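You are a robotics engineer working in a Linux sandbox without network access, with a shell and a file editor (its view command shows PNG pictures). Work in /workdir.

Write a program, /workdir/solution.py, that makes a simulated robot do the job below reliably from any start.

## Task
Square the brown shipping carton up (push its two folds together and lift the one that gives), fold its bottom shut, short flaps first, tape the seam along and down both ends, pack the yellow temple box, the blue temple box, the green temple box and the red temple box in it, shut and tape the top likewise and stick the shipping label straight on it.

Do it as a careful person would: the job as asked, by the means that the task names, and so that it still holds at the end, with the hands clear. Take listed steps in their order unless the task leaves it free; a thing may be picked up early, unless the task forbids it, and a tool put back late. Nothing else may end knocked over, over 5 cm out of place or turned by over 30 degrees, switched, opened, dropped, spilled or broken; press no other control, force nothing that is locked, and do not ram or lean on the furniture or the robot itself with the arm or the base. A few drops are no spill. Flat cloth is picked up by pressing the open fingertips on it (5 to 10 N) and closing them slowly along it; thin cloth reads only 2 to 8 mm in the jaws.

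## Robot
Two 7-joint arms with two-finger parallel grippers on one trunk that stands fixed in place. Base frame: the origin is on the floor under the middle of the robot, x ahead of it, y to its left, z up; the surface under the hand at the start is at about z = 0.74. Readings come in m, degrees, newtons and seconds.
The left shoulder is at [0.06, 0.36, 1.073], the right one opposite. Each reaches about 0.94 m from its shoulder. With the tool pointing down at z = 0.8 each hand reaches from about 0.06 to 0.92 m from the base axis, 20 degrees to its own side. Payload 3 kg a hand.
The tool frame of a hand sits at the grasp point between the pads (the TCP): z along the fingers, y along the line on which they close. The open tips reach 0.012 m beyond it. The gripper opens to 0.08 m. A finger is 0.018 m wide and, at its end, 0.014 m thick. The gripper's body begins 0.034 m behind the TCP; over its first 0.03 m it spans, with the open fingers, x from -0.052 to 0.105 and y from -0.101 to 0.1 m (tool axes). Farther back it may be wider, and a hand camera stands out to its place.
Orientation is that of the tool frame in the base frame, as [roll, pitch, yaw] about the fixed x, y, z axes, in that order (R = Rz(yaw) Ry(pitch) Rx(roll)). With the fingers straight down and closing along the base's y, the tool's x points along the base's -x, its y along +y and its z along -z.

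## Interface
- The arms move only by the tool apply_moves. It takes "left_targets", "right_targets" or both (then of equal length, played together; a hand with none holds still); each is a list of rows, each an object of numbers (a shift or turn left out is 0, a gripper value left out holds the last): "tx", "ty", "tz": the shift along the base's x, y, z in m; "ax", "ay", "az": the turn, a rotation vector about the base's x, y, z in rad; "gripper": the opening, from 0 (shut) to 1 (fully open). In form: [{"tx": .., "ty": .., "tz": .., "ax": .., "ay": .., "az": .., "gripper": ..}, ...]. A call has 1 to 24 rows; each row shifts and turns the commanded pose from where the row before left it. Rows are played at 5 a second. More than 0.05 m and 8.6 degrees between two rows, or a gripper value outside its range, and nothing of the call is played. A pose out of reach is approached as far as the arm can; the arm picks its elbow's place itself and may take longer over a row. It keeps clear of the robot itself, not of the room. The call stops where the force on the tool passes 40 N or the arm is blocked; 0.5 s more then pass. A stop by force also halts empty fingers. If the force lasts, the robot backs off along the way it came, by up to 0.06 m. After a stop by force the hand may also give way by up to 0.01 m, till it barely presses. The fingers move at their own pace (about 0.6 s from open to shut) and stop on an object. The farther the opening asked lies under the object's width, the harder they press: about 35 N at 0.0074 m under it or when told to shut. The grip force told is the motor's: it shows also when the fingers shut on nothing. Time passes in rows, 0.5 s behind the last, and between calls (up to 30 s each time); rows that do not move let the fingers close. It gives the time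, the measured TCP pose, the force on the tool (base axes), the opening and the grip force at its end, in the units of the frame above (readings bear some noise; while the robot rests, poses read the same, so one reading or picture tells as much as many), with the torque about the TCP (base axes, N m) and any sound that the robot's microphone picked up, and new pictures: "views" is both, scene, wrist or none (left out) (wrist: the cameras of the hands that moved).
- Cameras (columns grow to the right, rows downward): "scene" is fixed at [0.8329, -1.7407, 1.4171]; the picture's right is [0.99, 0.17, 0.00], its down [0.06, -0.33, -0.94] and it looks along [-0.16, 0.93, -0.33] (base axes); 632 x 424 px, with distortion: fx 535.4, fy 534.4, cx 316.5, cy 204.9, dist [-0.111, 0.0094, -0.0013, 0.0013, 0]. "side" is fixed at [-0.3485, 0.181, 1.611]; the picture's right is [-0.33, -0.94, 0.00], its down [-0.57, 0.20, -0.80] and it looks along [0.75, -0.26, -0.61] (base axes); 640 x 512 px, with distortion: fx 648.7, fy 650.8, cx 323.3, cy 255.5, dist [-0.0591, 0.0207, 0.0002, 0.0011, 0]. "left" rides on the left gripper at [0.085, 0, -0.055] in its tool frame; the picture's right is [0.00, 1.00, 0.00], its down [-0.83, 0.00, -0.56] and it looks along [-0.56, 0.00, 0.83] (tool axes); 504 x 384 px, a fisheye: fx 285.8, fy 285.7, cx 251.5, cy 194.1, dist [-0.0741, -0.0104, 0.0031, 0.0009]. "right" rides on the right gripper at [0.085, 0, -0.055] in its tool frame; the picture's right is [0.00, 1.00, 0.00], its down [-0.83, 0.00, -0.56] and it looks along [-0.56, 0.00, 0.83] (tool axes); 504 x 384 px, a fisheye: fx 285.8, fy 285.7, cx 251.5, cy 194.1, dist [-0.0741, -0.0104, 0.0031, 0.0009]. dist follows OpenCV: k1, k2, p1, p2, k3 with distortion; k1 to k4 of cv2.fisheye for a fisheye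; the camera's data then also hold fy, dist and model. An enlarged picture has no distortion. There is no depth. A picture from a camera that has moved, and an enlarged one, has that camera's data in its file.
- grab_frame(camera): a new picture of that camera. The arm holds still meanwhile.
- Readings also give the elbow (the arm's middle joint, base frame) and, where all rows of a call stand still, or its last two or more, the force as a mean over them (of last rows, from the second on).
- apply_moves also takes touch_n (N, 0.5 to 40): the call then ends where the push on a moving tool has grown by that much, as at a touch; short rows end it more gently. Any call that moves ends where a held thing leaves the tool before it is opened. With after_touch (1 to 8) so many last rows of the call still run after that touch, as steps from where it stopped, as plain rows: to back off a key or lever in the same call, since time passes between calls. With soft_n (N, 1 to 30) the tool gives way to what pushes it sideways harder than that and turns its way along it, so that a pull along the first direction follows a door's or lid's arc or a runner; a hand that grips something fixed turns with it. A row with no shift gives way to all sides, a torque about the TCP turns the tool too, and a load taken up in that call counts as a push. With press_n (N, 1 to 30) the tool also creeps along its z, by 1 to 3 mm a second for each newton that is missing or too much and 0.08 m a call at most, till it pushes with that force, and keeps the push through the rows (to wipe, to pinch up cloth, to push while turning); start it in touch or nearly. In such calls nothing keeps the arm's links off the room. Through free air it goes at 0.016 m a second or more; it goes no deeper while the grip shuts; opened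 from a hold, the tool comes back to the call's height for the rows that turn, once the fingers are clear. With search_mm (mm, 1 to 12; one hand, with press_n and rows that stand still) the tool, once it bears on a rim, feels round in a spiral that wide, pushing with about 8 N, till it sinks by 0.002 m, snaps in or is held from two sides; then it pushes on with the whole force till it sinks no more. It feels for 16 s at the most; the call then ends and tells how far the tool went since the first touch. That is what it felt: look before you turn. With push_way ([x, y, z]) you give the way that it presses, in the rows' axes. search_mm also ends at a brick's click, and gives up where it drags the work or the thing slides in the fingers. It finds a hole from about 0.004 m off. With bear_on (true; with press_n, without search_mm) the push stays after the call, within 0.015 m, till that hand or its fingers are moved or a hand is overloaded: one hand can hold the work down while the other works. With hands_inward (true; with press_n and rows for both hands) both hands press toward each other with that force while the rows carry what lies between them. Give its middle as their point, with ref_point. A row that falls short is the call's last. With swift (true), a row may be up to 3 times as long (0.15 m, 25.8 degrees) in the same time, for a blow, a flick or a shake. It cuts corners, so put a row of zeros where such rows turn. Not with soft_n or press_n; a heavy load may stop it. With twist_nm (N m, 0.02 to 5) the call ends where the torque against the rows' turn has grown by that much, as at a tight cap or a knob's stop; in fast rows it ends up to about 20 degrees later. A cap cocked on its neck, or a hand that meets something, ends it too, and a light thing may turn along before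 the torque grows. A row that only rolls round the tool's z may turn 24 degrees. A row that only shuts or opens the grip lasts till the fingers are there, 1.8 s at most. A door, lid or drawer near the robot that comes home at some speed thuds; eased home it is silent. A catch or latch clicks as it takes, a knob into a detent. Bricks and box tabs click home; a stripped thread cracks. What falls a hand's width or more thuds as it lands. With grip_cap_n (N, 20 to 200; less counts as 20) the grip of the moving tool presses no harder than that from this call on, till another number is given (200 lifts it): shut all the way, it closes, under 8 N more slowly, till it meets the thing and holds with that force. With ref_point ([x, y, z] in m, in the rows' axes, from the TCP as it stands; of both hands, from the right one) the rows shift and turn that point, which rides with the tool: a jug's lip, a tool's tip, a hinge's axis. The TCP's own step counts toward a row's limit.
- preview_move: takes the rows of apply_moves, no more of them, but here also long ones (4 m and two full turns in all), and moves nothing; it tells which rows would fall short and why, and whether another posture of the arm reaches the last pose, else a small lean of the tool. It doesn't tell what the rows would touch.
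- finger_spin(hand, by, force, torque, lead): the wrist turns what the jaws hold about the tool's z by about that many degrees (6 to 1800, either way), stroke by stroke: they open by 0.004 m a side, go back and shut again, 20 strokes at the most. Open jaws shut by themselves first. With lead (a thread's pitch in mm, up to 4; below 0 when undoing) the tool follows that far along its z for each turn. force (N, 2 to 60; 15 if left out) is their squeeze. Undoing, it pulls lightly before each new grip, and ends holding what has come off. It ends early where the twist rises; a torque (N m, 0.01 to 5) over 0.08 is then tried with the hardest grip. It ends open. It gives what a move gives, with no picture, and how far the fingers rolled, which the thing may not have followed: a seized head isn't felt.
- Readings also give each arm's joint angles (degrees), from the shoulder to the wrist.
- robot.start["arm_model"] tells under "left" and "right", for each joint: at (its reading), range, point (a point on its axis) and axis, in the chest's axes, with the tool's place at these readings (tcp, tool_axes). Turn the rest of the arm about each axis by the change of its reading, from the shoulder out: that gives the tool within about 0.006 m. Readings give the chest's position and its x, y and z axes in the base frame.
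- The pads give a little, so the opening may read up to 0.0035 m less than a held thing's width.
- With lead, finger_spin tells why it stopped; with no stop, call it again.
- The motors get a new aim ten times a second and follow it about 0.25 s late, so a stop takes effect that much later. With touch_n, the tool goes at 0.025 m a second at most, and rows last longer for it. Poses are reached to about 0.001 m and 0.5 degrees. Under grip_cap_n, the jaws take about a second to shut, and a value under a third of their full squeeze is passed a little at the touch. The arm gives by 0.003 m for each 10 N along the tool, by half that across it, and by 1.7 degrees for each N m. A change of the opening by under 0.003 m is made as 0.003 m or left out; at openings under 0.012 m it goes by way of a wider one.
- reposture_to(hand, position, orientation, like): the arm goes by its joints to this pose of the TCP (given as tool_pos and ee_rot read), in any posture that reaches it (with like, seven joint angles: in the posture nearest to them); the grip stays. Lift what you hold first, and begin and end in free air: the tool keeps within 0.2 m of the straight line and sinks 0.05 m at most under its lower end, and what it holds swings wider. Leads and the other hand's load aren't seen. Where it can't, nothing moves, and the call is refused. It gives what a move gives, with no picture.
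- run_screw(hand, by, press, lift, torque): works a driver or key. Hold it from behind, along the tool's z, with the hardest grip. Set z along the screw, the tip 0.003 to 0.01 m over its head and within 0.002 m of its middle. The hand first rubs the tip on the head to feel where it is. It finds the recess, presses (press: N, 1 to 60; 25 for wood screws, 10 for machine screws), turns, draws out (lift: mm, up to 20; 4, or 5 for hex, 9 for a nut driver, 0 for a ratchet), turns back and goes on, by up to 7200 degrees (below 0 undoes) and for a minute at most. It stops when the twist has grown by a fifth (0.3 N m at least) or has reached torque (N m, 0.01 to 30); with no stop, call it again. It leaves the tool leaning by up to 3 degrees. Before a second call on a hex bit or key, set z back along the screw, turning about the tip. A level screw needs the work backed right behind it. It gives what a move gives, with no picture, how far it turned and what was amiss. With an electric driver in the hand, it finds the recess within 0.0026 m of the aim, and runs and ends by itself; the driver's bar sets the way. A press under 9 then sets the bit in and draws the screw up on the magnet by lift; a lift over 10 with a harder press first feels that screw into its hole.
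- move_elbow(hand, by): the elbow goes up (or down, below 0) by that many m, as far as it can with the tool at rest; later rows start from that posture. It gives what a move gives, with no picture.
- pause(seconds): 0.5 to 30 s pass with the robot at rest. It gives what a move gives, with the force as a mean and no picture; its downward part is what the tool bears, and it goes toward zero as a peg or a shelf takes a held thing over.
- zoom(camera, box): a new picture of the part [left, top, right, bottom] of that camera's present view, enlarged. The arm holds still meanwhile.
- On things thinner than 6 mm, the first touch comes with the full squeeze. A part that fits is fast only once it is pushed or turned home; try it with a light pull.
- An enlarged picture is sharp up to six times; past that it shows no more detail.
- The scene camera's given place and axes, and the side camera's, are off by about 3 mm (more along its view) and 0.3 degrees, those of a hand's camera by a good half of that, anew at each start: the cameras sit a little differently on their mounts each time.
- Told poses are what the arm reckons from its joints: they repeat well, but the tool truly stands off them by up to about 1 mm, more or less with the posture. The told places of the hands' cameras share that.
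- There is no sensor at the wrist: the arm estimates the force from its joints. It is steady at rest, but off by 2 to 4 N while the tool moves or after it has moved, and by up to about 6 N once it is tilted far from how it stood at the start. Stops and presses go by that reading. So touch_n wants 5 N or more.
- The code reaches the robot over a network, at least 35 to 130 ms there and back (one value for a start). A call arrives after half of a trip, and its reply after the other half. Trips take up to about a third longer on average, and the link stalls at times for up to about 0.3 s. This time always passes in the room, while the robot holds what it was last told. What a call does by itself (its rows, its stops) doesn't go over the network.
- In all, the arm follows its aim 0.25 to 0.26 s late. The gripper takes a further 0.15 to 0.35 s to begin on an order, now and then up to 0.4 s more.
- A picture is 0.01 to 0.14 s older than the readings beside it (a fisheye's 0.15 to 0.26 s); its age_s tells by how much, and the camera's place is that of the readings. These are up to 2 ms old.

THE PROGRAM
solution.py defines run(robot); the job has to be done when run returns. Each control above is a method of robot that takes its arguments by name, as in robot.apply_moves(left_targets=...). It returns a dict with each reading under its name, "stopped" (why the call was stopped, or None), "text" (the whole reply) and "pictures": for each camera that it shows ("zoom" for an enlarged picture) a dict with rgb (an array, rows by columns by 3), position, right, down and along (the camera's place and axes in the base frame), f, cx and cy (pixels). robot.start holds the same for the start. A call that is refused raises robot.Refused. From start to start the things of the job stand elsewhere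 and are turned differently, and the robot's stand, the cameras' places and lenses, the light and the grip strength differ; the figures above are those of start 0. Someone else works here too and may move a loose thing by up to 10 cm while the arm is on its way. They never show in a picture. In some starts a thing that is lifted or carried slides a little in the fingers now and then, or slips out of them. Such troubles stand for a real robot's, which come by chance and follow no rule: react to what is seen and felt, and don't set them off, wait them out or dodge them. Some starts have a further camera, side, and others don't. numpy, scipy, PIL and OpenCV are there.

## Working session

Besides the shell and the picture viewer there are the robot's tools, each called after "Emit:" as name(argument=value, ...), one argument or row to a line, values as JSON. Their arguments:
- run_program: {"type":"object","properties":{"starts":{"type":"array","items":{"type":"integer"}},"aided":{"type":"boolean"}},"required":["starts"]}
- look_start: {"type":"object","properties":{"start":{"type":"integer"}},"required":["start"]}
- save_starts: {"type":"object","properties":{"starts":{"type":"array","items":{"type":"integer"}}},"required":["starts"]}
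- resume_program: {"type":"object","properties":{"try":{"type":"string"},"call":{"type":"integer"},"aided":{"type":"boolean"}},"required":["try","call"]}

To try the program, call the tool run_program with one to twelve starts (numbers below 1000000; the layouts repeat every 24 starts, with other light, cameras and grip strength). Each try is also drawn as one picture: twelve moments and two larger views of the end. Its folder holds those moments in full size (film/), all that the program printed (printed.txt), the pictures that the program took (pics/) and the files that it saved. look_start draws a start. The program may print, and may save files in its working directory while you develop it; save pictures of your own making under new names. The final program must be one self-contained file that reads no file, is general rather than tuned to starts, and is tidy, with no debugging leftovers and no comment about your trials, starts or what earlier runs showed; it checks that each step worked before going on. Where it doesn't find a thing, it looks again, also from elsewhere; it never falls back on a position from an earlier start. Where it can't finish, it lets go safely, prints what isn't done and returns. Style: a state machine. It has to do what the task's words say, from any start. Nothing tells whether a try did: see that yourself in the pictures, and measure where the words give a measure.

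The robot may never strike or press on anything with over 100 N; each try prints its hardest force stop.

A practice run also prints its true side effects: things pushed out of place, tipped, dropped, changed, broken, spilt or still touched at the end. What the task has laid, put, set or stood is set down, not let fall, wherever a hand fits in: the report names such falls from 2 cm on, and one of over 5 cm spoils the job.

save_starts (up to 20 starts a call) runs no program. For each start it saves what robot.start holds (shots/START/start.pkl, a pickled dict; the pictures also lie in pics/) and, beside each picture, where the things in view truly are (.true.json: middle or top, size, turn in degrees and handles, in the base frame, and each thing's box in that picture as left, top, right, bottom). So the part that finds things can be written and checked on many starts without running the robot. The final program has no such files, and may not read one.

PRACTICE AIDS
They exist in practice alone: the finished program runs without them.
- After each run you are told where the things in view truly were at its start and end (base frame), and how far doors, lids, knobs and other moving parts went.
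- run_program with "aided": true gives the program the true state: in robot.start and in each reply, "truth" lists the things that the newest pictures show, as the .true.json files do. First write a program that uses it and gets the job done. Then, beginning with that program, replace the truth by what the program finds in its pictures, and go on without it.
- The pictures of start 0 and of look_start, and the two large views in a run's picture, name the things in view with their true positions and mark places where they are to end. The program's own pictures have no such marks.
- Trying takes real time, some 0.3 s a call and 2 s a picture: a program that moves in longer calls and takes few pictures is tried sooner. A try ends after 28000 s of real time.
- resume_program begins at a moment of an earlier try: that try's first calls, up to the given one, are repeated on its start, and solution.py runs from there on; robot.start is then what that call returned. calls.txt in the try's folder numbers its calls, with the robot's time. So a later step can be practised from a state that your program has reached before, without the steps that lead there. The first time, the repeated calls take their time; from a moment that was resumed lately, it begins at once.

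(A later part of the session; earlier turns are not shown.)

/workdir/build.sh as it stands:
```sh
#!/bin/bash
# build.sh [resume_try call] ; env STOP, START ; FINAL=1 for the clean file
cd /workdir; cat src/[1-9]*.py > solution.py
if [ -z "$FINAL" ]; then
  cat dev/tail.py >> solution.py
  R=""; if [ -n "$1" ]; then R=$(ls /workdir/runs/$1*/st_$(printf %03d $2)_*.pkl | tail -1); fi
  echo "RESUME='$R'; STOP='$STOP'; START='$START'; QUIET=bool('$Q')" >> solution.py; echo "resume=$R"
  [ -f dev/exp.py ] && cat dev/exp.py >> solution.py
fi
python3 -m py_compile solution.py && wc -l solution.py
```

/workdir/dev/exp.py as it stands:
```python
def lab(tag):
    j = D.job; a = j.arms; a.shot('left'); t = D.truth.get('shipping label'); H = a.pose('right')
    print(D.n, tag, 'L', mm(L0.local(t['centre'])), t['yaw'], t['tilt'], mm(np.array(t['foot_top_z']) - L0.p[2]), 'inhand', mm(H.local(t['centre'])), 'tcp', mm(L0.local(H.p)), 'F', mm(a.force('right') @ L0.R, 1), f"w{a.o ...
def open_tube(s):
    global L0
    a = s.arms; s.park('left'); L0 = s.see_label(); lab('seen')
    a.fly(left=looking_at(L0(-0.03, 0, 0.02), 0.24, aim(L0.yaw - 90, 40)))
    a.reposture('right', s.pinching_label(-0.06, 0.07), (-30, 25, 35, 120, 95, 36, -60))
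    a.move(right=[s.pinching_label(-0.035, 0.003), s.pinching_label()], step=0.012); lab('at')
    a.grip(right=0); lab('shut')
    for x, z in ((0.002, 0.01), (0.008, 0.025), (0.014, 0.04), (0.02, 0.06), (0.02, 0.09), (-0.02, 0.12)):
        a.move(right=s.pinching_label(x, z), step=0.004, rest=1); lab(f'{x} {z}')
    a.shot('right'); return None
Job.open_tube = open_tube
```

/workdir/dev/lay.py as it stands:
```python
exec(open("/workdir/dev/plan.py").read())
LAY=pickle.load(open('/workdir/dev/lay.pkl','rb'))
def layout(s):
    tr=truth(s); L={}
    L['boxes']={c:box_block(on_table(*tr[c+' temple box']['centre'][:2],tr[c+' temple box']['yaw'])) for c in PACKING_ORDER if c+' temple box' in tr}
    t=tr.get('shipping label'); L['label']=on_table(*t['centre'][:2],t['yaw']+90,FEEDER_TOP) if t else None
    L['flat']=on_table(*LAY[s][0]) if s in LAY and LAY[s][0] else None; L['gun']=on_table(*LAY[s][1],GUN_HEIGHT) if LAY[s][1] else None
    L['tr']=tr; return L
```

```bash
cd /workdir; cat src/70_pack.py; ls runs | tail -20
```

```text
    # ---- turning over

    def clamping(self, axis, turn, tilt, gap):
        """Both hands at the carton's end walls, on an axis through them. The left one's open
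        fingers turn the carton, which spins on a corner of the right one's fingertips."""
        edge = HEEL if tilt > 0 else TOE
        return (axis.at(0, 0, 0, rot(X, turn)).at(-END - gap, 0, edge[0], aim(180, tilt - 90), edge),
                axis.at(END + gap, 0, 0, rot(X, 35) @ aim(180, 48) @ rot(X, 6), TOE + Y * FINGER))

    def approach_ends(self, left, right, posture):
        """Bring both hands into their postures for clamping, high over the carton's ends."""
        arms, along = self.arms, self.carton.pose.R[:, 0]
        arms.fly(left=arms.target["left"], jaws={"left": STROKE, "right": 0},
                 right=Pose(right.p + Z * 0.08 + along * 0.05, aim(bearing(along) + 150, 10)))
        arms.reposture("right", right, (-45, 40, 35, 98, 35, 72, -162))
        arms.reposture("left", left, posture)

    def clamp(self, axis, turn, tilt):
        """Close in on the end walls from above. It gives the gap at which the hands hold firmly."""
        arms = self.arms
        left, right = self.clamping(axis, turn, tilt, 0.012)
        arms.move(left=left, right=right, step=0.025, rest=1)
        free = arms.force("right") - arms.force("left")
        for gap in np.arange(-0.001, -0.008, -0.001):
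            left, right = self.clamping(axis, turn, tilt, gap)
            arms.move(left=left, right=right, step=0.004)
            if (arms.force("right") - arms.force("left") - free) @ axis.R[:, 0] > 17:
                return gap
        raise Trouble("the carton is not between the hands")

    def carry(self, gap, *stations):
        """Lead the clamped carton through stations: its axis, its turn and the left hand's tilt."""
        path = []
        for (a, *before), (b, *after) in zip(stations, stations[1:]):
            angles = np.subtract(after, before)
            count = int(max(np.linalg.norm(b.p - a.p) / 0.014, (np.degrees(np.linalg.norm(turn_between(a, b))) + np.hypot(*angles)) / 5)) + 1
            path += [self.clamping(between(a, b, i / count), *(before + angles * i / count), gap) for i in range(1, count + 1)]
        left, right = map(list, zip(*path))
        self.arms.move(left=left, right=right)

    def unclamp(self, axis, gap):
        """Set the upright carton down and draw the hands back."""
        path = [self.clamping(axis.moved(Z * z), 180, -44, g) for z, g in ((-0.001, gap), (-0.001, 0.004), (0.01, 0.02))]
        left, right = map(list, zip(*path))
        self.arms.move(left=left, right=right, step=0.004)
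        left, right = self.clamping(axis.moved(Z * 0.17), 180, -44, 0.045)
        self.arms.fly(left=left, right=right)

    def packing_pose(self):
        """A place for the carton with room for both hands beside it, and for one at each box."""
        start, others = self.table.local(self.work_poses()[0].p)[0], self.obstacles()
        middles, skins = [block.pose.p for block in self.boxes.values()], (hand_skin(STROKE), hand_skin(0))

        def room(pose):
            hands = self.clamping(pose.at(0, 0, AXIS), 180, -44, 0.015)
            return min(0.01, clearance(middles, Carton(pose, True).boards()) - 0.112, slack("left", hands[0]) - 0.015,
                       *[clearance(hand(skin), others) for hand, skin in zip(hands, skins)])

        return max((self.table.at(start + shift, 0.13, 0, rot(Z, yaw))
                    for shift in np.arange(0.06, 0.17, 0.015) for yaw in (-40, -45, -34, -50)), key=room)

    def turn_over(self):
        """Lift the carton between both hands, roll it over and set it on its taped bottom."""
        self.park("right")
        arms, carton, goal = self.arms, self.see_carton(flaps=(1, 0, 1, 0)), self.packing_pose()
        first, last = carton.pose.at(0, 0, carton.top - AXIS), goal.at(0, 0, AXIS)
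        aloft = self.work_poses()[0].at(0.02, -0.005, 0.22, rot(Z, -25) @ rot(Y, 10))
        left, right = self.clamping(first.moved(Z * 0.12), 0, 45, 0.03)
        arms.fly(left=Pose(left.p + Z * 0.08 - first.R[:, 0] * 0.05, aim(first.yaw + 60, 10)))
        self.approach_ends(left, right, (45, 18, 0, 118, 88, 8, 85))
        gap = self.clamp(first, 0, 45)
        rolling = [(aloft, turn, np.interp(turn, (0, 60, 120, 180), (45, 14, 6, -22))) for turn in range(0, 181, 20)]
        self.carry(gap, (first, 0, 45), (first.moved(Z * 0.05), 0, 45), *rolling,
                   (last.moved(Z * 0.06), 180, -44), (last.moved(Z * 0.01), 180, -44))
        self.unclamp(last, gap)
        self.carton = Carton(goal, True, 180 - carton.shear, (1.3,) * 4)
        self.see_carton(flaps=UNBENT)
        self.park("left", "right")
        return "check_packing"

    # ---- packing

    def swing_to(self, goal, **options):
        """Lead the right hand, fingers down, to a goal; it turns the way that its wrist allows."""
        start = self.arms.target["right"]
        middle = (start.p + goal.p) / 2
        yaw = bearing(middle - SHOULDER["right"]) + 45 + (wrist_spin(start) + wrist_spin(goal)) / 2
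        detour = np.degrees(np.linalg.norm(turn_between(start, goal))) > 90
        self.arms.fly(right=[Pose(middle, aim(yaw))] * int(detour) + [goal], turn=8, rest=1, **options)

    def next_colour(self):
        return next(colour for colour in PACKING_ORDER if colour in self.boxes)

    def see_boxes(self, shot, reach):
        """Measure the boxes on the table that a shot shows. It gives their colours."""
        found = {colour: find_box(shot, colour, block.pose.p, reach) for colour, block in self.boxes.items()}
        found = {colour: block for colour, block in found.items()
                 if block and np.linalg.norm(block.pose.p - self.boxes[colour].pose.p) < (reach * 1.5 if colour == self.next_colour() else 0.13)}
        self.boxes.update(found)
        return list(found)

    def look_for_box(self, colour):
        """Look where the box was, and then over the table."""
        middle = self.carton.pose.p
        places = [(self.boxes[colour].pose.p, 0.33)] + [(middle + self.table.R @ vec(x, y, 0), 0.42) for x, y in
                                                        ((-0.25, 0.05), (-0.1, 0.17), (0.15, 0), (-0.1, -0.05))]
        for place, distance in places:
            view = looking_at(place, distance, aim(bearing(place - SHOULDER["right"]), -5))
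            self.swing_to(within_reach("right", view), jaws={"right": STROKE})
            self.boxes[colour] = box_block(on_table(*place[:2], 0))
            if colour in self.see_boxes(self.arms.shot("right"), 0.26):
                return
        raise Trouble(f"the {colour} box can't be seen")

    def room_for(self, colour, grip):
        """How freely the hand stands at a grip on a box."""
        others = self.obstacles(but=colour) + self.carton.boards()
        skin = hand_skin(2 * self.boxes[colour].high[1] + 0.012)
        if slack("right", grip.moved(Z * 0.1)) < 0.01 or abs(wrist_spin(grip)) > 150:
            return -1.0
        return min(clearance(grip.moved(Z * z)(skin), others) for z in (0, 0.04))

    def best_grip(self, colour):
        """The grip for packing a box; failing that, the freest one. Also whether it is the former."""
        block = self.boxes[colour]

        def worth(grip):
            return min(self.room_for(colour, grip), 0.012) - 1e-5 * abs(wrist_spin(grip))

        grip = max((box_grip(block, end) for end in (0, 180)), key=worth)
        if worth(grip) > 0.002:
            return grip, True
        return max((box_grip(block, end, offset, pitch) for offset in (0, -0.015, 0.015, -0.03, 0.03, -0.04, 0.04)
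                    for pitch in (0, -20, 20) for end in (0, 180)), key=worth), False

    def pick_box(self):
        """Find the next box, look again from right above it, grip it and lift it."""
        arms, colour = self.arms, self.next_colour()
        self.look_for_box(colour)
        for _ in range(3):
            planned = self.boxes[colour].pose
            self.swing_to(self.best_grip(colour)[0].moved(Z * 0.1))
            require(colour in self.see_boxes(arms.shot("right"), 0.18), f"the {colour} box has gone")
            grip, final = self.best_grip(colour)
            if np.linalg.norm(self.boxes[colour].pose.p - planned.p) < 0.012 and (grip.R * arms.target["right"].R).sum() > 2.7:
                break
        else:
            raise Trouble(f"the {colour} box keeps moving")
        block = self.boxes[colour]
        arms.move(right=grip.moved(Z * 0.03), jaws={"right": 2 * block.high[1] + 0.012}, step=0.025, rest=1)
        require(not arms.move(right=grip, step=0.005, touch_n=9), f"a finger meets something at the {colour} box")
        arms.grip(right=0)
        arms.move(right=grip.moved(Z * 0.05), step=0.015)
        require(abs(arms.opening("right") - 2 * block.high[1]) < 0.006, f"the {colour} box is not in the jaws")
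        self.held = Block(grip.inverse() @ block.pose, block.low, block.high)
        return "place_box" if final else "shift_box"

    def shift_box(self):
        """Set the held box down at a free place nearby, to grip it anew."""
        arms, colour = self.arms, self.next_colour()
        old, others = self.boxes[colour].pose, self.obstacles(but=colour) + self.carton.boards()
        places = [self.table.at(x, y, 0, rot(Z, 90 + wrap(old.yaw - self.table.yaw - 90 + 90, 360) // 180 * 180))
                  for x in self.table.local(self.carton.pose.p)[0] - np.arange(0.24, 0.4, 0.03) for y in np.arange(0.09, 0.25, 0.03)]

        def worth(place):
            block = Block(place, self.held.low, self.held.high)
            room = min(0.015, clearance(block.skin(), others), self.room_for(colour, place @ self.held.pose.inverse()),
                       max(self.room_for(colour, box_grip(block, end)) for end in (0, 180)))
            return room - 0.02 * np.linalg.norm(place.p - old.p)

        place = max(places, key=worth)
        down = place @ self.held.pose.inverse()
        rise = max(0.12 + down.p[2] - arms.target["right"].p[2], 0)
        arms.move(right=arms.target["right"].moved(Z * rise), step=0.03)
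        self.swing_to(down.moved(Z * (arms.target["right"].p[2] - down.p[2])), step=0.03)
        arms.move(right=down.moved(Z * 0.015), step=0.025)
        arms.move(right=down, step=0.005, touch_n=7)
        arms.grip(right=2 * self.held.high[1] + 0.012)
        arms.fly(right=down.moved(Z * 0.12))
        self.boxes[colour], self.held = Block(place, self.held.low, self.held.high), None
        return "check_packing"

    def over_carton(self):
        """The right hand's pose for looking straight down into the open carton."""
        rim = self.carton.pose(0, 0, self.carton.crease + FLAP)
        views = [looking_at(rim, 0.24, aim(self.carton.pose.yaw + 90, pitch)) for pitch in (-20, -16, -12, -8)]
        return next((view for view in views if slack("right", view) > 0.025), views[-1])

    def look_inside(self):
        """For each box in the carton, from where to where it lies along the seam."""
        self.swing_to(self.over_carton())
        shot = self.arms.shot("right")
        plan = Plan(shot, self.see_carton([shot], flaps=UNBENT).pose(0, 0, 0.041), 0.16)
        place, spans = self.carton.pose.local(plan.points), {}
        inside = (np.abs(place[..., 0]) < LONG / 2 + 0.01) & (np.abs(place[..., 1]) < SHORT / 2 + 0.01)
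        for colour in PACKING_ORDER:
            parts = [blob for blob in plan.blobs((plan.evidence(colour) > 0.3) & inside) if blob.sum() > 25]
            if parts and hull_of(parts).sum() * plan.CELL ** 2 > 0.002:
                spans[colour] = np.percentile(place[np.any(parts, axis=0)][:, 0], (1, 99))
        return spans

    def see_held_box(self, shot, colour):
        """Measure how the box sits in the jaws: it may slide and tilt between the pads."""
        hand, held = self.arms.pose("right"), self.held

        def seat(q):
            return Block(hand.at(*q[:3], rot(Y, q[3])) @ held.pose, held.low, held.high)

        view = View(shot, hand(0.03, 0, 0), 0.065, rim=0.001)
        evidence = view.filled(view.evidence(colour), [seat((x, y, 0, 0)).corners() for x in (-0.006, 0.006) for y in (-0.002, 0.002)])
        found, score = fit([(view, evidence)], lambda q: [seat(q).corners()], np.zeros(4), (0.006, 0.001, 0.003, 4), rounds=16)
        require(score > 0.35, f"the {colour} box sits badly in the jaws")
        self.held = Block(hand.inverse() @ seat(found * (1, 0, 1, 1)).pose, held.low, held.high)
        return seat(found)

    def inside(self, x, z, y=0.021):
        """The right hand's fingertips in the carton. Off its middle, the hand leans to fit in."""
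        lean = np.sign(x) * np.interp(abs(x), (0, 0.02, 0.025), (0, 6, 10))
        return self.carton.pose.at(x, y, z, rot(Y, -lean) @ aim(90, PACKING_PITCH), TIP)

    def enter(self):
        """Go in between the flaps: the hand's back goes first and makes room for its camera."""
        way = [self.inside(0, self.carton.crease + FLAP + z, y) for y, z in
               ((0.016, 0.04), (0.016, -0.055), (0.026, -0.062), (0.026, -0.078), (0.021, -0.09))]
        self.arms.move(right=way[0], step=0.03)
        require(not self.arms.move(right=way[1:], step=0.005, touch_n=9), "the hand does not pass between the flaps")

    def leave(self):
        self.arms.move(right=[self.inside(0, 0.08), self.inside(0, 0.225)], step=0.025)

    def place_box(self):
        """Lower the box into the carton and lean it on the rim of a short bottom flap."""
        arms, colour, x, view = self.arms, self.next_colour(), self.slot, self.over_carton()
        arms.move(right=between(arms.target["right"], Pose(view.p, arms.target["right"].R), 0.15).moved(Z * 0.17), step=0.03)
        self.swing_to(view, step=0.03)
        shot = arms.shot("right", BODY_ROW)
        block = self.see_held_box(shot, colour)
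        if not -0.063 < (self.held.corners() @ rot(Y, -PACKING_PITCH).T)[:, 0].min() < -0.046:
            return "shift_box"
        shot.hiding.append(Block(block.pose, block.low - 0.002, block.high + 0.002).corners())
        shot.last_row = FINGER_ROW
        self.see_carton([shot], flaps=UNBENT)
        floor = 2 * BOARD + TABLE_Z - self.inside(0, 0)(self.held.corners())[:, 2].min()
        self.enter()
        arms.move(right=[self.inside(x, 0.07), self.inside(x, floor)], step=0.005, touch_n=8)
        if arms.pose("right")(TIP)[2] - TABLE_Z > floor + 0.018 and self.roomy:
            self.leave()
            return "shift_box"
        arms.grip(right=2 * self.held.high[1] + 0.008)
        self.held = None
        arms.move(right=self.inside(0.92 * x, max(0.058, arms.pose("right")(TIP)[2] - TABLE_Z + 0.03)), step=0.015)
        if len(self.boxes) > 1:
            self.push_apart(-0.02 * np.sign(x), len(PACKING_ORDER) - len(self.boxes) + 1)
        self.leave()
        return "check_packing"

    def push_apart(self, x, count):
        """Come down between the boxes and push them toward the end walls: with the shut fingers,
        and farther by opening them, as far as so many boxes leave room."""
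        arms, end = self.arms, 0.02 * np.sign(self.slot)
        arms.move(right=self.inside(x, 0.058), jaws={"right": 0}, step=0.015, rest=1)
        if arms.move(right=self.inside(x, 0.021), step=0.005, touch_n=8):
            return
        arms.move(right=[self.inside(end, 0.021)] + [self.inside(-0.6 * end, 0.021)] * (count > 2), step=0.008)
        arms.grip(right=0.064 if count > 2 else STROKE)
        arms.move(right=self.inside(-0.6 * end if count > 2 else -end, 0.021), step=0.008)
        arms.move(right=self.inside(0, 0.025), jaws={"right": 0.02}, step=0.004)

    def check_packing(self):
        """Note which boxes lie in the carton, and see that there is room for the next one."""
        for tries_left in (2, 1, 0):
            spans = self.look_inside()
            self.boxes = {colour: block for colour, block in self.boxes.items() if colour not in spans}
            if not self.boxes:
                return "bring_back"
            edges = [-LONG / 2, *np.ravel(sorted(spans.values(), key=min)), LONG / 2]
            low, high = max(zip(edges[::2], edges[1::2]), key=lambda gap: min(gap[1], 0.07) - max(gap[0], -0.07))
            middle = (low + high) / 2
            offset = np.clip(max(-low, high) - 0.045, 0.018, 0.025) if len(self.boxes) > 1 else min(abs(middle), 0.025)
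            self.slot = offset if middle > 0 else -offset
            self.roomy = min(self.slot - low, high - self.slot) > BOX[1] / 2 + FINGER + 0.004
            if self.roomy or not tries_left:
                return "pick_box"
            self.enter()
            self.push_apart(np.clip(middle, -0.02, 0.02), len(spans))
            self.leave()

    def recover_packing(self):
        """Draw the hand up; a box that it still holds is set down and taken anew."""
        arms, hand = self.arms, self.arms.pose("right")
        arms.settle("right")
        holds = self.held and abs(arms.opening("right") - 2 * self.held.high[1]) < 0.006
        tip = self.carton.pose.local(hand(TIP))
        if np.all(np.abs(tip) < (LONG / 2, SHORT / 2, 0.2)):
            self.leave()
        else:
            arms.fly(right=within_reach("right", hand.moved(Z * max(0.24 - tip[2], 0))), step=0.025)
        if holds:
            return "shift_box"
        self.held = None
        return "check_packing"

    def bring_back(self):
        """Slide the packed carton between both hands to where they can fold and tape it."""
        arms, carton = self.arms, self.see_carton(flaps=UNBENT)
        first, last = carton.pose.at(0, 0, AXIS), self.work_pose().at(0, 0, AXIS)
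        left, right = self.clamping(first.moved(Z * 0.17), 180, -44, 0.045)
        self.approach_ends(left, right, (45, 35, -10, 100, 70, 35, -100))
        gap = self.clamp(first, 180, -44)
        self.carry(gap, (first, 180, -44), (last, 180, -44))
        self.unclamp(last, gap)
        self.carton = Carton(last.moved(-Z * AXIS), True, carton.shear, carton.flaps)
        self.see_carton(flaps=UNBENT)
        return "fold_short_flaps"
051_start4
052_start4
053_start4
054_start4
055_start4
056_start4
057_start4
058_start4
059_start4
060_start4
061_start4
062_start4
063_start4
064_start5
064_start7
064_start9
065_start7
066_start7
067_start7
068_start11
```

```bash
cd /workdir; mv dev/exp.py dev/exp_label.py; Q=1 ./build.sh; python3 dev/mock.py 2>&1 | tail -5
```

```text
resume=
1643 solution.py
12 TROUBLE not all the things of the job can be seen ['survey:727']
```

```bash
cd /workdir; cat dev/mock.py; cat dev/f3.py | head -40
```

```text
"smoke test: python3 dev/mock.py  (runs solution.py as built, with a fake robot; checks are switched off)"
import os,sys,pickle,numpy as np,tempfile
sys.path.insert(0,'/workdir/dev'); import kin
from scipy.spatial.transform import Rotation as Ro
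G={}; exec(compile(open('/workdir/solution.py').read(),'solution.py','exec'),G); os.chdir(tempfile.mkdtemp())
st=pickle.load(open('/workdir/shots/4/start.pkl','rb')); pic0=st['pictures']['right']
class R:
    class Refused(Exception): pass
    def __init__(s):
        s.start=dict(st)
        if G['RESUME']: s.start.update(pickle.load(open(G['RESUME'],'rb'))[3]['now'])
        s.now={k:v for k,v in s.start.items() if k not in('pictures','truth')}; s.rows=0
    def rep(s,**k): return dict(s.now,stopped=None,text='',heard='rip rip rip snap',**k)
    def apply_moves(s,left_targets=None,right_targets=None,**o):
        s.rows+=len(left_targets or right_targets)+3; s.now['t']=s.rows*0.2
        for h,rows in(('left',left_targets),('right',right_targets)):
            for r in rows or []:
                g=lambda k:np.array([r.get(k+a,0) for a in 'xyz']); assert np.linalg.norm(g('t'))<0.05 and np.linalg.norm(g('a'))<0.15
                s.now[h+'_tool_pos']=np.array(s.now[h+'_tool_pos'])+g('t'); Q=Ro.from_rotvec(g('a'))*Ro.from_euler('xyz',s.now[h+'_ee_rot'],degrees=True); s.now[h+'_ee_rot']=Q.as_euler('xyz',degrees=True)
                if 'gripper' in r: s.now[h+'_width']=r['gripper']*0.08
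                s.now[h+'_ft_force']=np.random.randn(3)*30
            if rows and not len(kin.iks(h,s.now[h+'_tool_pos'],Q.as_matrix())): print('   UNREACHABLE',h,s.now[h+'_tool_pos'])
        return s.rep()
    def reposture_to(s,hand,position,orientation,like): s.now[hand+'_tool_pos']=position; s.now[hand+'_ee_rot']=orientation; return s.rep()
    def grab_frame(s,camera):
        if camera not in('left','right'): return s.rep(pictures=st['pictures'])
        Q=Ro.from_euler('xyz',s.now[camera+'_ee_rot'],degrees=True).as_matrix()
        return s.rep(pictures={camera:dict(pic0,position=s.now[camera+'_tool_pos']+Q@[.085,0,-.055],right=Q@[0,1,0],down=Q@[-.83,0,-.56],along=Q@[-.56,0,.83])})
    def __getattr__(s,k): return lambda **a: s.rep()
G['require']=lambda *a: None
G['_fit']=lambda sights,model,guess,*a,**k:(np.array(guess,float),0.9)
G['find_box']=lambda shot,c,near,*a,**k: G['D'].job.boxes.get(c)
G['find_gun']=lambda *a,**k: G['D'].job.gun
G['find_label']=lambda *a,**k: G['D'].job.label
G['Job'].bear_on=lambda *a: None
J=G['Job']; _li=J.look_inside; _pb=J.place_box; IN={}
def li(s): _li(s); return dict(IN)
def pb(s):
    c=s.next_colour(); r=_pb(s); IN[c]=[(-.1,-.055),(.075,.118),(-.05,-.03),(0,.04)][len(IN)]; return r
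J.look_inside=li; J.place_box=pb
G['run'](R())
exec(open("/workdir/dev/lay.py").read())
so,sk=hand_skin(0.08),hand_skin(0)
def mkjob(s):
    L=layout(s); j=object.__new__(Job); edge=[0.15,0.10,0.05][int(np.argmin(np.abs(T0.local(L['flat'].p)[1]-vec(0.315,0.265,0.215))))]
    j.table=T0.at(0.6,edge,0); j.boxes=L['boxes']; j.label=L['label']; g=L['gun']; j.flat=L['flat']; j.edge=edge
    if g is None:
        t=L['tr'].get('red tape gun')
        if t is None: return None
        g=on_table(*t['handles'][0][:2],t['yaw'],GUN_HEIGHT)
    ct=lambda gun,m: slack("right", gun @ GUN_GRIP) > m and wrap(gun.yaw - bearing(gun.p - SHOULDER["right"])) < 48 - 400 * m
    a=0 if ct(g,0.003) else next((a for a in range(-6,-46,-2) if ct(g.at(*GUN_PIVOT,rot(Z,a),GUN_PIVOT),0.012)),-45); j.gun=g.at(*GUN_PIVOT,rot(Z,a),GUN_PIVOT); j.gun_home=g; j.swing=a
    return j
if __name__=='__main__':
  for s in range(24):
    j=mkjob(s)
    if j is None: print(s,'nogun'); continue
    h=j.table.local(j.gun(-0.06,0,0)); o=f"{s} e{j.edge} hend {h[0]+.6:.2f},{h[1]:.2f} y{j.gun.yaw+45:.0f}"
    for yaw,v in((-20,0.135),(-30,0.14),(-40,0.145),(-50,0.145)):
        mid=[b.pose.p for b in j.boxes.values()]
        E=next(E for E in [j.table.at(d,v,0,rot(Z,yaw)) for d in np.arange(0.02,0.2,0.01)] if clearance(mid,Carton(E,True).boards())>0.122)
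        l,r=j.clamping(E.at(0,0,AXIS),180,-44,0.015); ob=j.obstacles()
        o+=f" | u{T0.local(E.p)[0]*100:.0f} b{clearance(l(so),list(j.boxes.values()))*1000:.0f} f{clearance(l(so),feeder_blocks(j.label))*1000:.0f} r{clearance(r(sk),ob)*1000:.0f} s{slack('right',r)*1000:.0f}"
    print(o)
```

Emit:
run_program(
  starts=[2,5,9,10],
  aided=true,
)

```text
start 2: the program ran to its end; ended at 632 s after 298 calls; force stops 0; side effects: none; picture: runs/069_start2/film.png
truly, at the start (base frame, m): brown shipping carton middle [0.645, -0.168, 0.742], turned -45.0 degrees; yellow temple box middle [0.473, -0.083, 0.757], turned -141.0 degrees; brown shipping carton inside top [0.613, -0.2, 0.828], turned -45.0 degrees; blue temple box middle [0.378, -0.023, 0.757], turned -103.0 degrees; green temple box middle [0.564, 0.012, 0.757], turned 46.0 degrees; red temple box middle [0.538, 0.08, 0.757], turned -135.0 degrees; shipping label middle [0.634, 0.139, 0.815], turned -45.0 degrees; label feeder middle [0.653, 0.158, 0.777], turned -45.0 degrees; brown shipping carton left bottom flap middle [0.556, -0.207, 0.749], turned to 0.0 degrees (shut 90.0, open 0.0); brown shipping carton front bottom flap middle [0.578, -0.235, 0.742], turned to 0.0 degrees (shut 90.0, open 0.0); brown shipping carton left wall middle [0.62, -0.144, 0.749], turned to 2.0 degrees (shut 90.0, open 0.0); brown shipping carton left top flap middle [0.684, -0.08, 0.749], turned to 0.0 degrees (shut 90.0, open 0.0); brown shipping carton back bottom flap middle [0.699, -0.355, 0.752], turned to 0.0 degrees (shut 90.0, open 0.0); brown shipping carton front top flap middle [0.711, -0.102, 0.742], turned to 0.0 degrees (shut 90.0, open 0.0); brown shipping carton right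 bottom flap middle [0.726, -0.377, 0.745], turned to -0.0 degrees (shut 90.0, open 0.0); brown shipping carton back wall middle [0.765, -0.289, 0.752], turned to 178.0 degrees (shut 90.0, open 0.0)
truly, at the end (base frame, m): brown shipping carton middle [0.765, -0.267, 0.792], turned -82.0 degrees; yellow temple box middle [0.684, -0.18, 0.764], turned -170.0 degrees; brown shipping carton inside top [0.679, -0.279, 0.748], turned -82.0 degrees; blue temple box middle [0.712, -0.365, 0.764], turned -173.0 degrees; green temple box middle [0.69, -0.222, 0.764], turned 10.0 degrees; red temple box middle [0.538, 0.08, 0.757], turned -135.0 degrees; shipping label middle [0.634, 0.139, 0.815], turned -45.0 degrees; label feeder middle [0.653, 0.158, 0.777], turned -45.0 degrees; brown shipping carton left top flap middle [0.663, -0.16, 0.882], turned to -1.0 degrees (shut 90.0, open 0.0); brown shipping carton left wall middle [0.663, -0.161, 0.792], turned to 88.1 degrees (shut 90.0, open 0.0); brown shipping carton left bottom flap middle [0.67, -0.203, 0.745], turned to 89.7 degrees (shut 90.0, open 0.0); carton leaflet middle [0.902, -0.046, 0.888], turned -45.0 degrees; brown shipping carton back top flap middle [0.594, -0.296, 0.886], turned to -0.4 degrees (shut 90.0, open 0.0); brown shipping carton back wall middle [0.594, -0.296, 0.792], turned to 91.9 degrees (shut 90.0, open 0.0); brown shipping carton back bottom flap middle [0.637, -0.29, 0.742], turned to 90.0 degrees (shut 90.0, open 0.0); brown shipping carton front top flap middle [0.766, -0.267, 0.886], turned to -1.4 degrees (shut 90.0, open 0.0)
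truly, parts that move: brown shipping carton left bottom flap turns from 90 (shut) to 0 (open) degrees: 0 at the start, -0.2 to 126.8 on the way, 89.7 at the end; brown shipping carton front bottom flap turns from 90 (shut) to 0 (open) degrees: 0 at the start, -1.5 to 90.3 on the way, 90 at the end; brown shipping carton left wall turns from 90 (shut) to 0 (open) degrees: 2 at the start, 2 to 118.1 on the way, 88.1 at the end; brown shipping carton left top flap turns from 90 (shut) to 0 (open) degrees: 0 at the start, -1.4 to 0 on the way, -1 at the end; brown shipping carton back bottom flap turns from 90 (shut) to 0 (open) degrees: 0 at the start, -29 to 90.3 on the way, 90 at the end; brown shipping carton front top flap turns from 90 (shut) to 0 (open) degrees: 0 at the start, -2 to 1 on the way, -1.4 at the end; brown shipping carton right bottom flap turns from 90 (shut) to 0 (open) degrees: -0 at the start, -0.2 to 131.7 on the way, 89.7 at the end; brown shipping carton back wall turns from 90 (shut) to 0 (open) degrees: 178 at the start, 61.9 to 178 on the way, 91.9 at the end
271 TROUBLE the red box has gone ['pick_box:1312', 'require:681']
280 TROUBLE the red box has gone ['pick_box:1312', 'require:681']
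289 TROUBLE the red box has gone ['pick_box:1312', 'require:681']
298 TROUBLE the red box has gone ['pick_box:1312', 'require:681']

start 5: the program ran to its end; ended at 832 s after 381 calls; force stops 0; side effects: ship gun is still touched; picture: runs/069_start5/film.png
truly, at the start (base frame, m): brown shipping carton middle [0.602, -0.241, 0.742], turned -36.0 degrees; yellow temple box middle [0.492, -0.093, 0.757], turned 49.0 degrees; brown shipping carton inside top [0.576, -0.277, 0.828], turned -36.0 degrees; blue temple box middle [0.384, -0.05, 0.757], turned 55.0 degrees; green temple box middle [0.571, 0.023, 0.757], turned -160.0 degrees; red temple box middle [0.501, 0.105, 0.757], turned -163.0 degrees; shipping label middle [0.656, 0.141, 0.815], turned -48.0 degrees; label feeder middle [0.676, 0.158, 0.777], turned -48.0 degrees; brown shipping carton left bottom flap middle [0.521, -0.294, 0.749], turned to 0.0 degrees (shut 90.0, open 0.0); brown shipping carton front bottom flap middle [0.547, -0.317, 0.742], turned to 0.0 degrees (shut 90.0, open 0.0); brown shipping carton left wall middle [0.573, -0.221, 0.749], turned to 2.0 degrees (shut 90.0, open 0.0); brown shipping carton left top flap middle [0.626, -0.148, 0.749], turned to 0.0 degrees (shut 90.0, open 0.0); brown shipping carton back bottom flap middle [0.685, -0.416, 0.752], turned to 0.0 degrees (shut 90.0, open 0.0); brown shipping carton front top flap middle [0.656, -0.165, 0.742], turned to 0.0 degrees (shut 90.0, open 0.0); brown shipping carton back wall middle [0.74, -0.34, 0.752], turned to 178.0 degrees (shut 90.0, open 0.0); brown shipping carton right bottom flap middle [0.716, -0.433, 0.745], turned to -0.0 degrees (shut 90.0, open 0.0)
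truly, at the end (base frame, m): brown shipping carton middle [0.699, -0.183, 0.792], turned -61.0 degrees; yellow temple box middle [0.592, -0.131, 0.764], turned 31.0 degrees; brown shipping carton inside top [0.622, -0.225, 0.748], turned -61.0 degrees; blue temple box middle [0.681, -0.29, 0.764], turned 28.0 degrees; green temple box middle [0.615, -0.166, 0.764], turned -149.0 degrees; red temple box middle [0.648, -0.227, 0.76], turned -151.0 degrees; shipping label middle [0.656, 0.141, 0.815], turned -48.0 degrees; red tape gun middle [0.615, -0.212, 1.002], turned -52.0 degrees; brown shipping carton back top flap middle [0.587, -0.251, 0.843], turned to 90.3 degrees (shut 90.0, open 0.0); brown shipping carton left top flap middle [0.587, -0.158, 0.839], turned to 90.0 degrees (shut 90.0, open 0.0); brown shipping carton front top flap middle [0.661, -0.204, 0.843], turned to 90.2 degrees (shut 90.0, open 0.0); brown shipping carton right top flap middle [0.66, -0.297, 0.839], turned to 90.0 degrees (shut 90.0, open 0.0); brown shipping carton left wall middle [0.565, -0.12, 0.792], turned to 87.9 degrees (shut 90.0, open 0.0); brown shipping carton back wall middle [0.549, -0.272, 0.792], turned to 92.1 degrees (shut 90.0, open 0.0); brown shipping carton right wall middle [0.682, -0.334, 0.792], turned to 87.9 degrees (shut 90.0, open 0.0); brown shipping carton left bottom flap middle [0.587, -0.158, 0.745], turned to 89.7 degrees (shut 90.0, open 0.0)
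truly, parts that move: brown shipping carton left bottom flap turns from 90 (shut) to 0 (open) degrees: 0 at the start, 0 to 130 on the way, 89.7 at the end; brown shipping carton front bottom flap turns from 90 (shut) to 0 (open) degrees: 0 at the start, -1.5 to 90.3 on the way, 90 at the end; brown shipping carton left wall turns from 90 (shut) to 0 (open) degrees: 2 at the start, 2 to 118.4 on the way, 87.9 at the end; brown shipping carton left top flap turns from 90 (shut) to 0 (open) degrees: 0 at the start, -1.4 to 130.9 on the way, 90 at the end; brown shipping carton back bottom flap turns from 90 (shut) to 0 (open) degrees: 0 at the start, -26 to 90.3 on the way, 90 at the end; brown shipping carton front top flap turns from 90 (shut) to 0 (open) degrees: 0 at the start, -2 to 90.3 on the way, 90.2 at the end; brown shipping carton back wall turns from 90 (shut) to 0 (open) degrees: 178 at the start, 61.6 to 178 on the way, 92.1 at the end; brown shipping carton right bottom flap turns from 90 (shut) to 0 (open) degrees: -0 at the start, -0.2 to 131.9 on the way, 89.7 at the end
381 TROUBLE a pose is out of reach ['tape_seam:1131', 'lt:1618', 'lay_tape:1096', 'move:626']

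start 9: the program ran to its end; ended at 709 s after 341 calls; force stops 0; side effects: ship carton back top is still touched; ship carton front top is still touched; picture: runs/069_start9/film.png
truly, at the start (base frame, m): brown shipping carton middle [0.652, -0.176, 0.742], turned -59.0 degrees; yellow temple box middle [0.427, -0.143, 0.757], turned 56.0 degrees; brown shipping carton inside top [0.614, -0.199, 0.828], turned -59.0 degrees; blue temple box middle [0.361, -0.09, 0.757], turned -128.0 degrees; green temple box middle [0.522, -0.03, 0.757], turned -157.0 degrees; red temple box middle [0.455, 0.035, 0.757], turned 58.0 degrees; shipping label middle [0.575, 0.122, 0.815], turned -57.0 degrees; label feeder middle [0.597, 0.136, 0.777], turned -57.0 degrees; brown shipping carton back bottom flap middle [0.66, -0.37, 0.752], turned to 0.0 degrees (shut 90.0, open 0.0); brown shipping carton right bottom flap middle [0.681, -0.398, 0.745], turned to -0.0 degrees (shut 90.0, open 0.0); brown shipping carton front bottom flap middle [0.572, -0.225, 0.742], turned to 0.0 degrees (shut 90.0, open 0.0); brown shipping carton left bottom flap middle [0.557, -0.193, 0.749], turned to 0.0 degrees (shut 90.0, open 0.0); brown shipping carton back wall middle [0.74, -0.322, 0.752], turned to 178.0 degrees (shut 90.0, open 0.0); brown shipping carton left wall middle [0.634, -0.146, 0.749], turned to 2.0 degrees (shut 90.0, open 0.0); brown shipping carton left top flap middle [0.711, -0.1, 0.749], turned to 0.0 degrees (shut 90.0, open 0.0); brown shipping carton back top flap middle [0.82, -0.273, 0.752], turned to 0.0 degrees (shut 90.0, open 0.0)
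truly, at the end (base frame, m): brown shipping carton middle [0.666, -0.214, 0.792], turned -61.0 degrees; yellow temple box middle [0.562, -0.161, 0.764], turned 31.0 degrees; brown shipping carton inside top [0.59, -0.256, 0.748], turned -61.0 degrees; blue temple box middle [0.653, -0.328, 0.764], turned -152.0 degrees; green temple box middle [0.581, -0.198, 0.764], turned -149.0 degrees; red temple box middle [0.616, -0.259, 0.76], turned 29.0 degrees; shipping label middle [0.575, 0.122, 0.815], turned -57.0 degrees; brown shipping carton left top flap middle [0.554, -0.189, 0.839], turned to 89.7 degrees (shut 90.0, open 0.0); brown shipping carton left wall middle [0.532, -0.152, 0.792], turned to 88.3 degrees (shut 90.0, open 0.0); brown shipping carton front top flap middle [0.628, -0.235, 0.845], turned to 87.6 degrees (shut 90.0, open 0.0); red tape gun middle [0.885, -0.508, 0.769], turned 34.0 degrees; brown shipping carton back top flap middle [0.554, -0.281, 0.845], turned to 87.5 degrees (shut 90.0, open 0.0); brown shipping carton left bottom flap middle [0.554, -0.189, 0.745], turned to 89.7 degrees (shut 90.0, open 0.0); brown shipping carton back wall middle [0.517, -0.302, 0.792], turned to 91.7 degrees (shut 90.0, open 0.0); brown shipping carton front bottom flap middle [0.628, -0.235, 0.742], turned to 90.0 degrees (shut 90.0, open 0.0); brown shipping carton back bottom flap middle [0.554, -0.281, 0.742], turned to 90.0 degrees (shut 90.0, open 0.0)
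truly, parts that move: brown shipping carton back bottom flap turns from 90 (shut) to 0 (open) degrees: 0 at the start, -13.3 to 90.4 on the way, 90 at the end; brown shipping carton right bottom flap turns from 90 (shut) to 0 (open) degrees: -0 at the start, -1.4 to 127.6 on the way, 89.7 at the end; brown shipping carton front bottom flap turns from 90 (shut) to 0 (open) degrees: 0 at the start, -1.4 to 90.3 on the way, 90 at the end; brown shipping carton left bottom flap turns from 90 (shut) to 0 (open) degrees: 0 at the start, -1.4 to 131.7 on the way, 89.7 at the end; brown shipping carton back wall turns from 90 (shut) to 0 (open) degrees: 178 at the start, 83 to 178 on the way, 91.7 at the end; brown shipping carton left wall turns from 90 (shut) to 0 (open) degrees: 2 at the start, 2 to 97 on the way, 88.3 at the end; brown shipping carton left top flap turns from 90 (shut) to 0 (open) degrees: 0 at the start, -1.8 to 131.5 on the way, 89.7 at the end; brown shipping carton back top flap turns from 90 (shut) to 0 (open) degrees: 0 at the start, -0.9 to 90.3 on the way, 87.5 at the end
341 TROUBLE stopped in row 8 (right hand): the held thing left the tool; the commanded pose is now the measured one ['take_gun:1020', 'move:626']

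start 10: the program ran to its end; ended at 783 s after 384 calls; force stops 0; side effects: ship gun is still touched; picture: runs/069_start10/film.png
truly, at the start (base frame, m): brown shipping carton middle [0.645, -0.168, 0.742], turned -45.0 degrees; yellow temple box middle [0.457, -0.094, 0.757], turned 47.0 degrees; brown shipping carton inside top [0.613, -0.2, 0.828], turned -45.0 degrees; blue temple box middle [0.349, -0.054, 0.757], turned -92.0 degrees; green temple box middle [0.564, 0.012, 0.757], turned 46.0 degrees; red temple box middle [0.507, 0.069, 0.757], turned 43.0 degrees; shipping label middle [0.634, 0.139, 0.815], turned -45.0 degrees; label feeder middle [0.653, 0.158, 0.777], turned -45.0 degrees; brown shipping carton back bottom flap middle [0.699, -0.355, 0.752], turned to 0.0 degrees (shut 90.0, open 0.0); brown shipping carton front bottom flap middle [0.579, -0.235, 0.742], turned to 0.0 degrees (shut 90.0, open 0.0); brown shipping carton left bottom flap middle [0.556, -0.207, 0.749], turned to 0.0 degrees (shut 90.0, open 0.0); brown shipping carton right bottom flap middle [0.726, -0.377, 0.745], turned to -0.0 degrees (shut 90.0, open 0.0); brown shipping carton back wall middle [0.765, -0.288, 0.752], turned to 178.0 degrees (shut 90.0, open 0.0); brown shipping carton left wall middle [0.62, -0.143, 0.749], turned to 2.0 degrees (shut 90.0, open 0.0); brown shipping carton right wall middle [0.79, -0.313, 0.745], turned to 2.0 degrees (shut 90.0, open 0.0); brown shipping carton left top flap middle [0.684, -0.08, 0.749], turned to 0.0 degrees (shut 90.0, open 0.0)
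truly, at the end (base frame, m): brown shipping carton middle [0.701, -0.18, 0.792], turned -62.0 degrees; yellow temple box middle [0.597, -0.13, 0.764], turned 31.0 degrees; brown shipping carton inside top [0.625, -0.22, 0.748], turned -62.0 degrees; blue temple box middle [0.688, -0.298, 0.764], turned -153.0 degrees; green temple box middle [0.669, -0.261, 0.764], turned 27.0 degrees; red temple box middle [0.635, -0.196, 0.762], turned 30.0 degrees; shipping label middle [0.634, 0.139, 0.815], turned -45.0 degrees; red tape gun middle [0.621, -0.209, 0.991], turned 120.0 degrees; brown shipping carton back top flap middle [0.589, -0.247, 0.843], turned to 90.3 degrees (shut 90.0, open 0.0); brown shipping carton front top flap middle [0.663, -0.2, 0.843], turned to 90.3 degrees (shut 90.0, open 0.0); brown shipping carton left top flap middle [0.591, -0.153, 0.839], turned to 90.0 degrees (shut 90.0, open 0.0); brown shipping carton right top flap middle [0.662, -0.293, 0.839], turned to 90.0 degrees (shut 90.0, open 0.0); brown shipping carton back wall middle [0.551, -0.267, 0.792], turned to 92.3 degrees (shut 90.0, open 0.0); brown shipping carton left wall middle [0.569, -0.116, 0.792], turned to 87.7 degrees (shut 90.0, open 0.0); brown shipping carton right wall middle [0.684, -0.331, 0.792], turned to 87.7 degrees (shut 90.0, open 0.0); brown shipping carton left bottom flap middle [0.591, -0.153, 0.745], turned to 89.7 degrees (shut 90.0, open 0.0)
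truly, parts that move: brown shipping carton back bottom flap turns from 90 (shut) to 0 (open) degrees: 0 at the start, -13.2 to 90.3 on the way, 90 at the end; brown shipping carton front bottom flap turns from 90 (shut) to 0 (open) degrees: 0 at the start, -1.4 to 90.3 on the way, 90 at the end; brown shipping carton left bottom flap turns from 90 (shut) to 0 (open) degrees: 0 at the start, -0.6 to 130.6 on the way, 89.7 at the end; brown shipping carton right bottom flap turns from 90 (shut) to 0 (open) degrees: -0 at the start, -0.4 to 133 on the way, 89.7 at the end; brown shipping carton back wall turns from 90 (shut) to 0 (open) degrees: 178 at the start, 47.9 to 178 on the way, 92.3 at the end; brown shipping carton left wall turns from 90 (shut) to 0 (open) degrees: 2 at the start, 2 to 132.1 on the way, 87.7 at the end; brown shipping carton right wall turns from 90 (shut) to 0 (open) degrees: 2 at the start, 2 to 132.1 on the way, 87.7 at the end; brown shipping carton left top flap turns from 90 (shut) to 0 (open) degrees: 0 at the start, -1.3 to 131.8 on the way, 90 at the end
384 TROUBLE a pose is out of reach ['tape_seam:1131', 'lt:1618', 'lay_tape:1094', 'bear_on:1076', 'move:626']
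```

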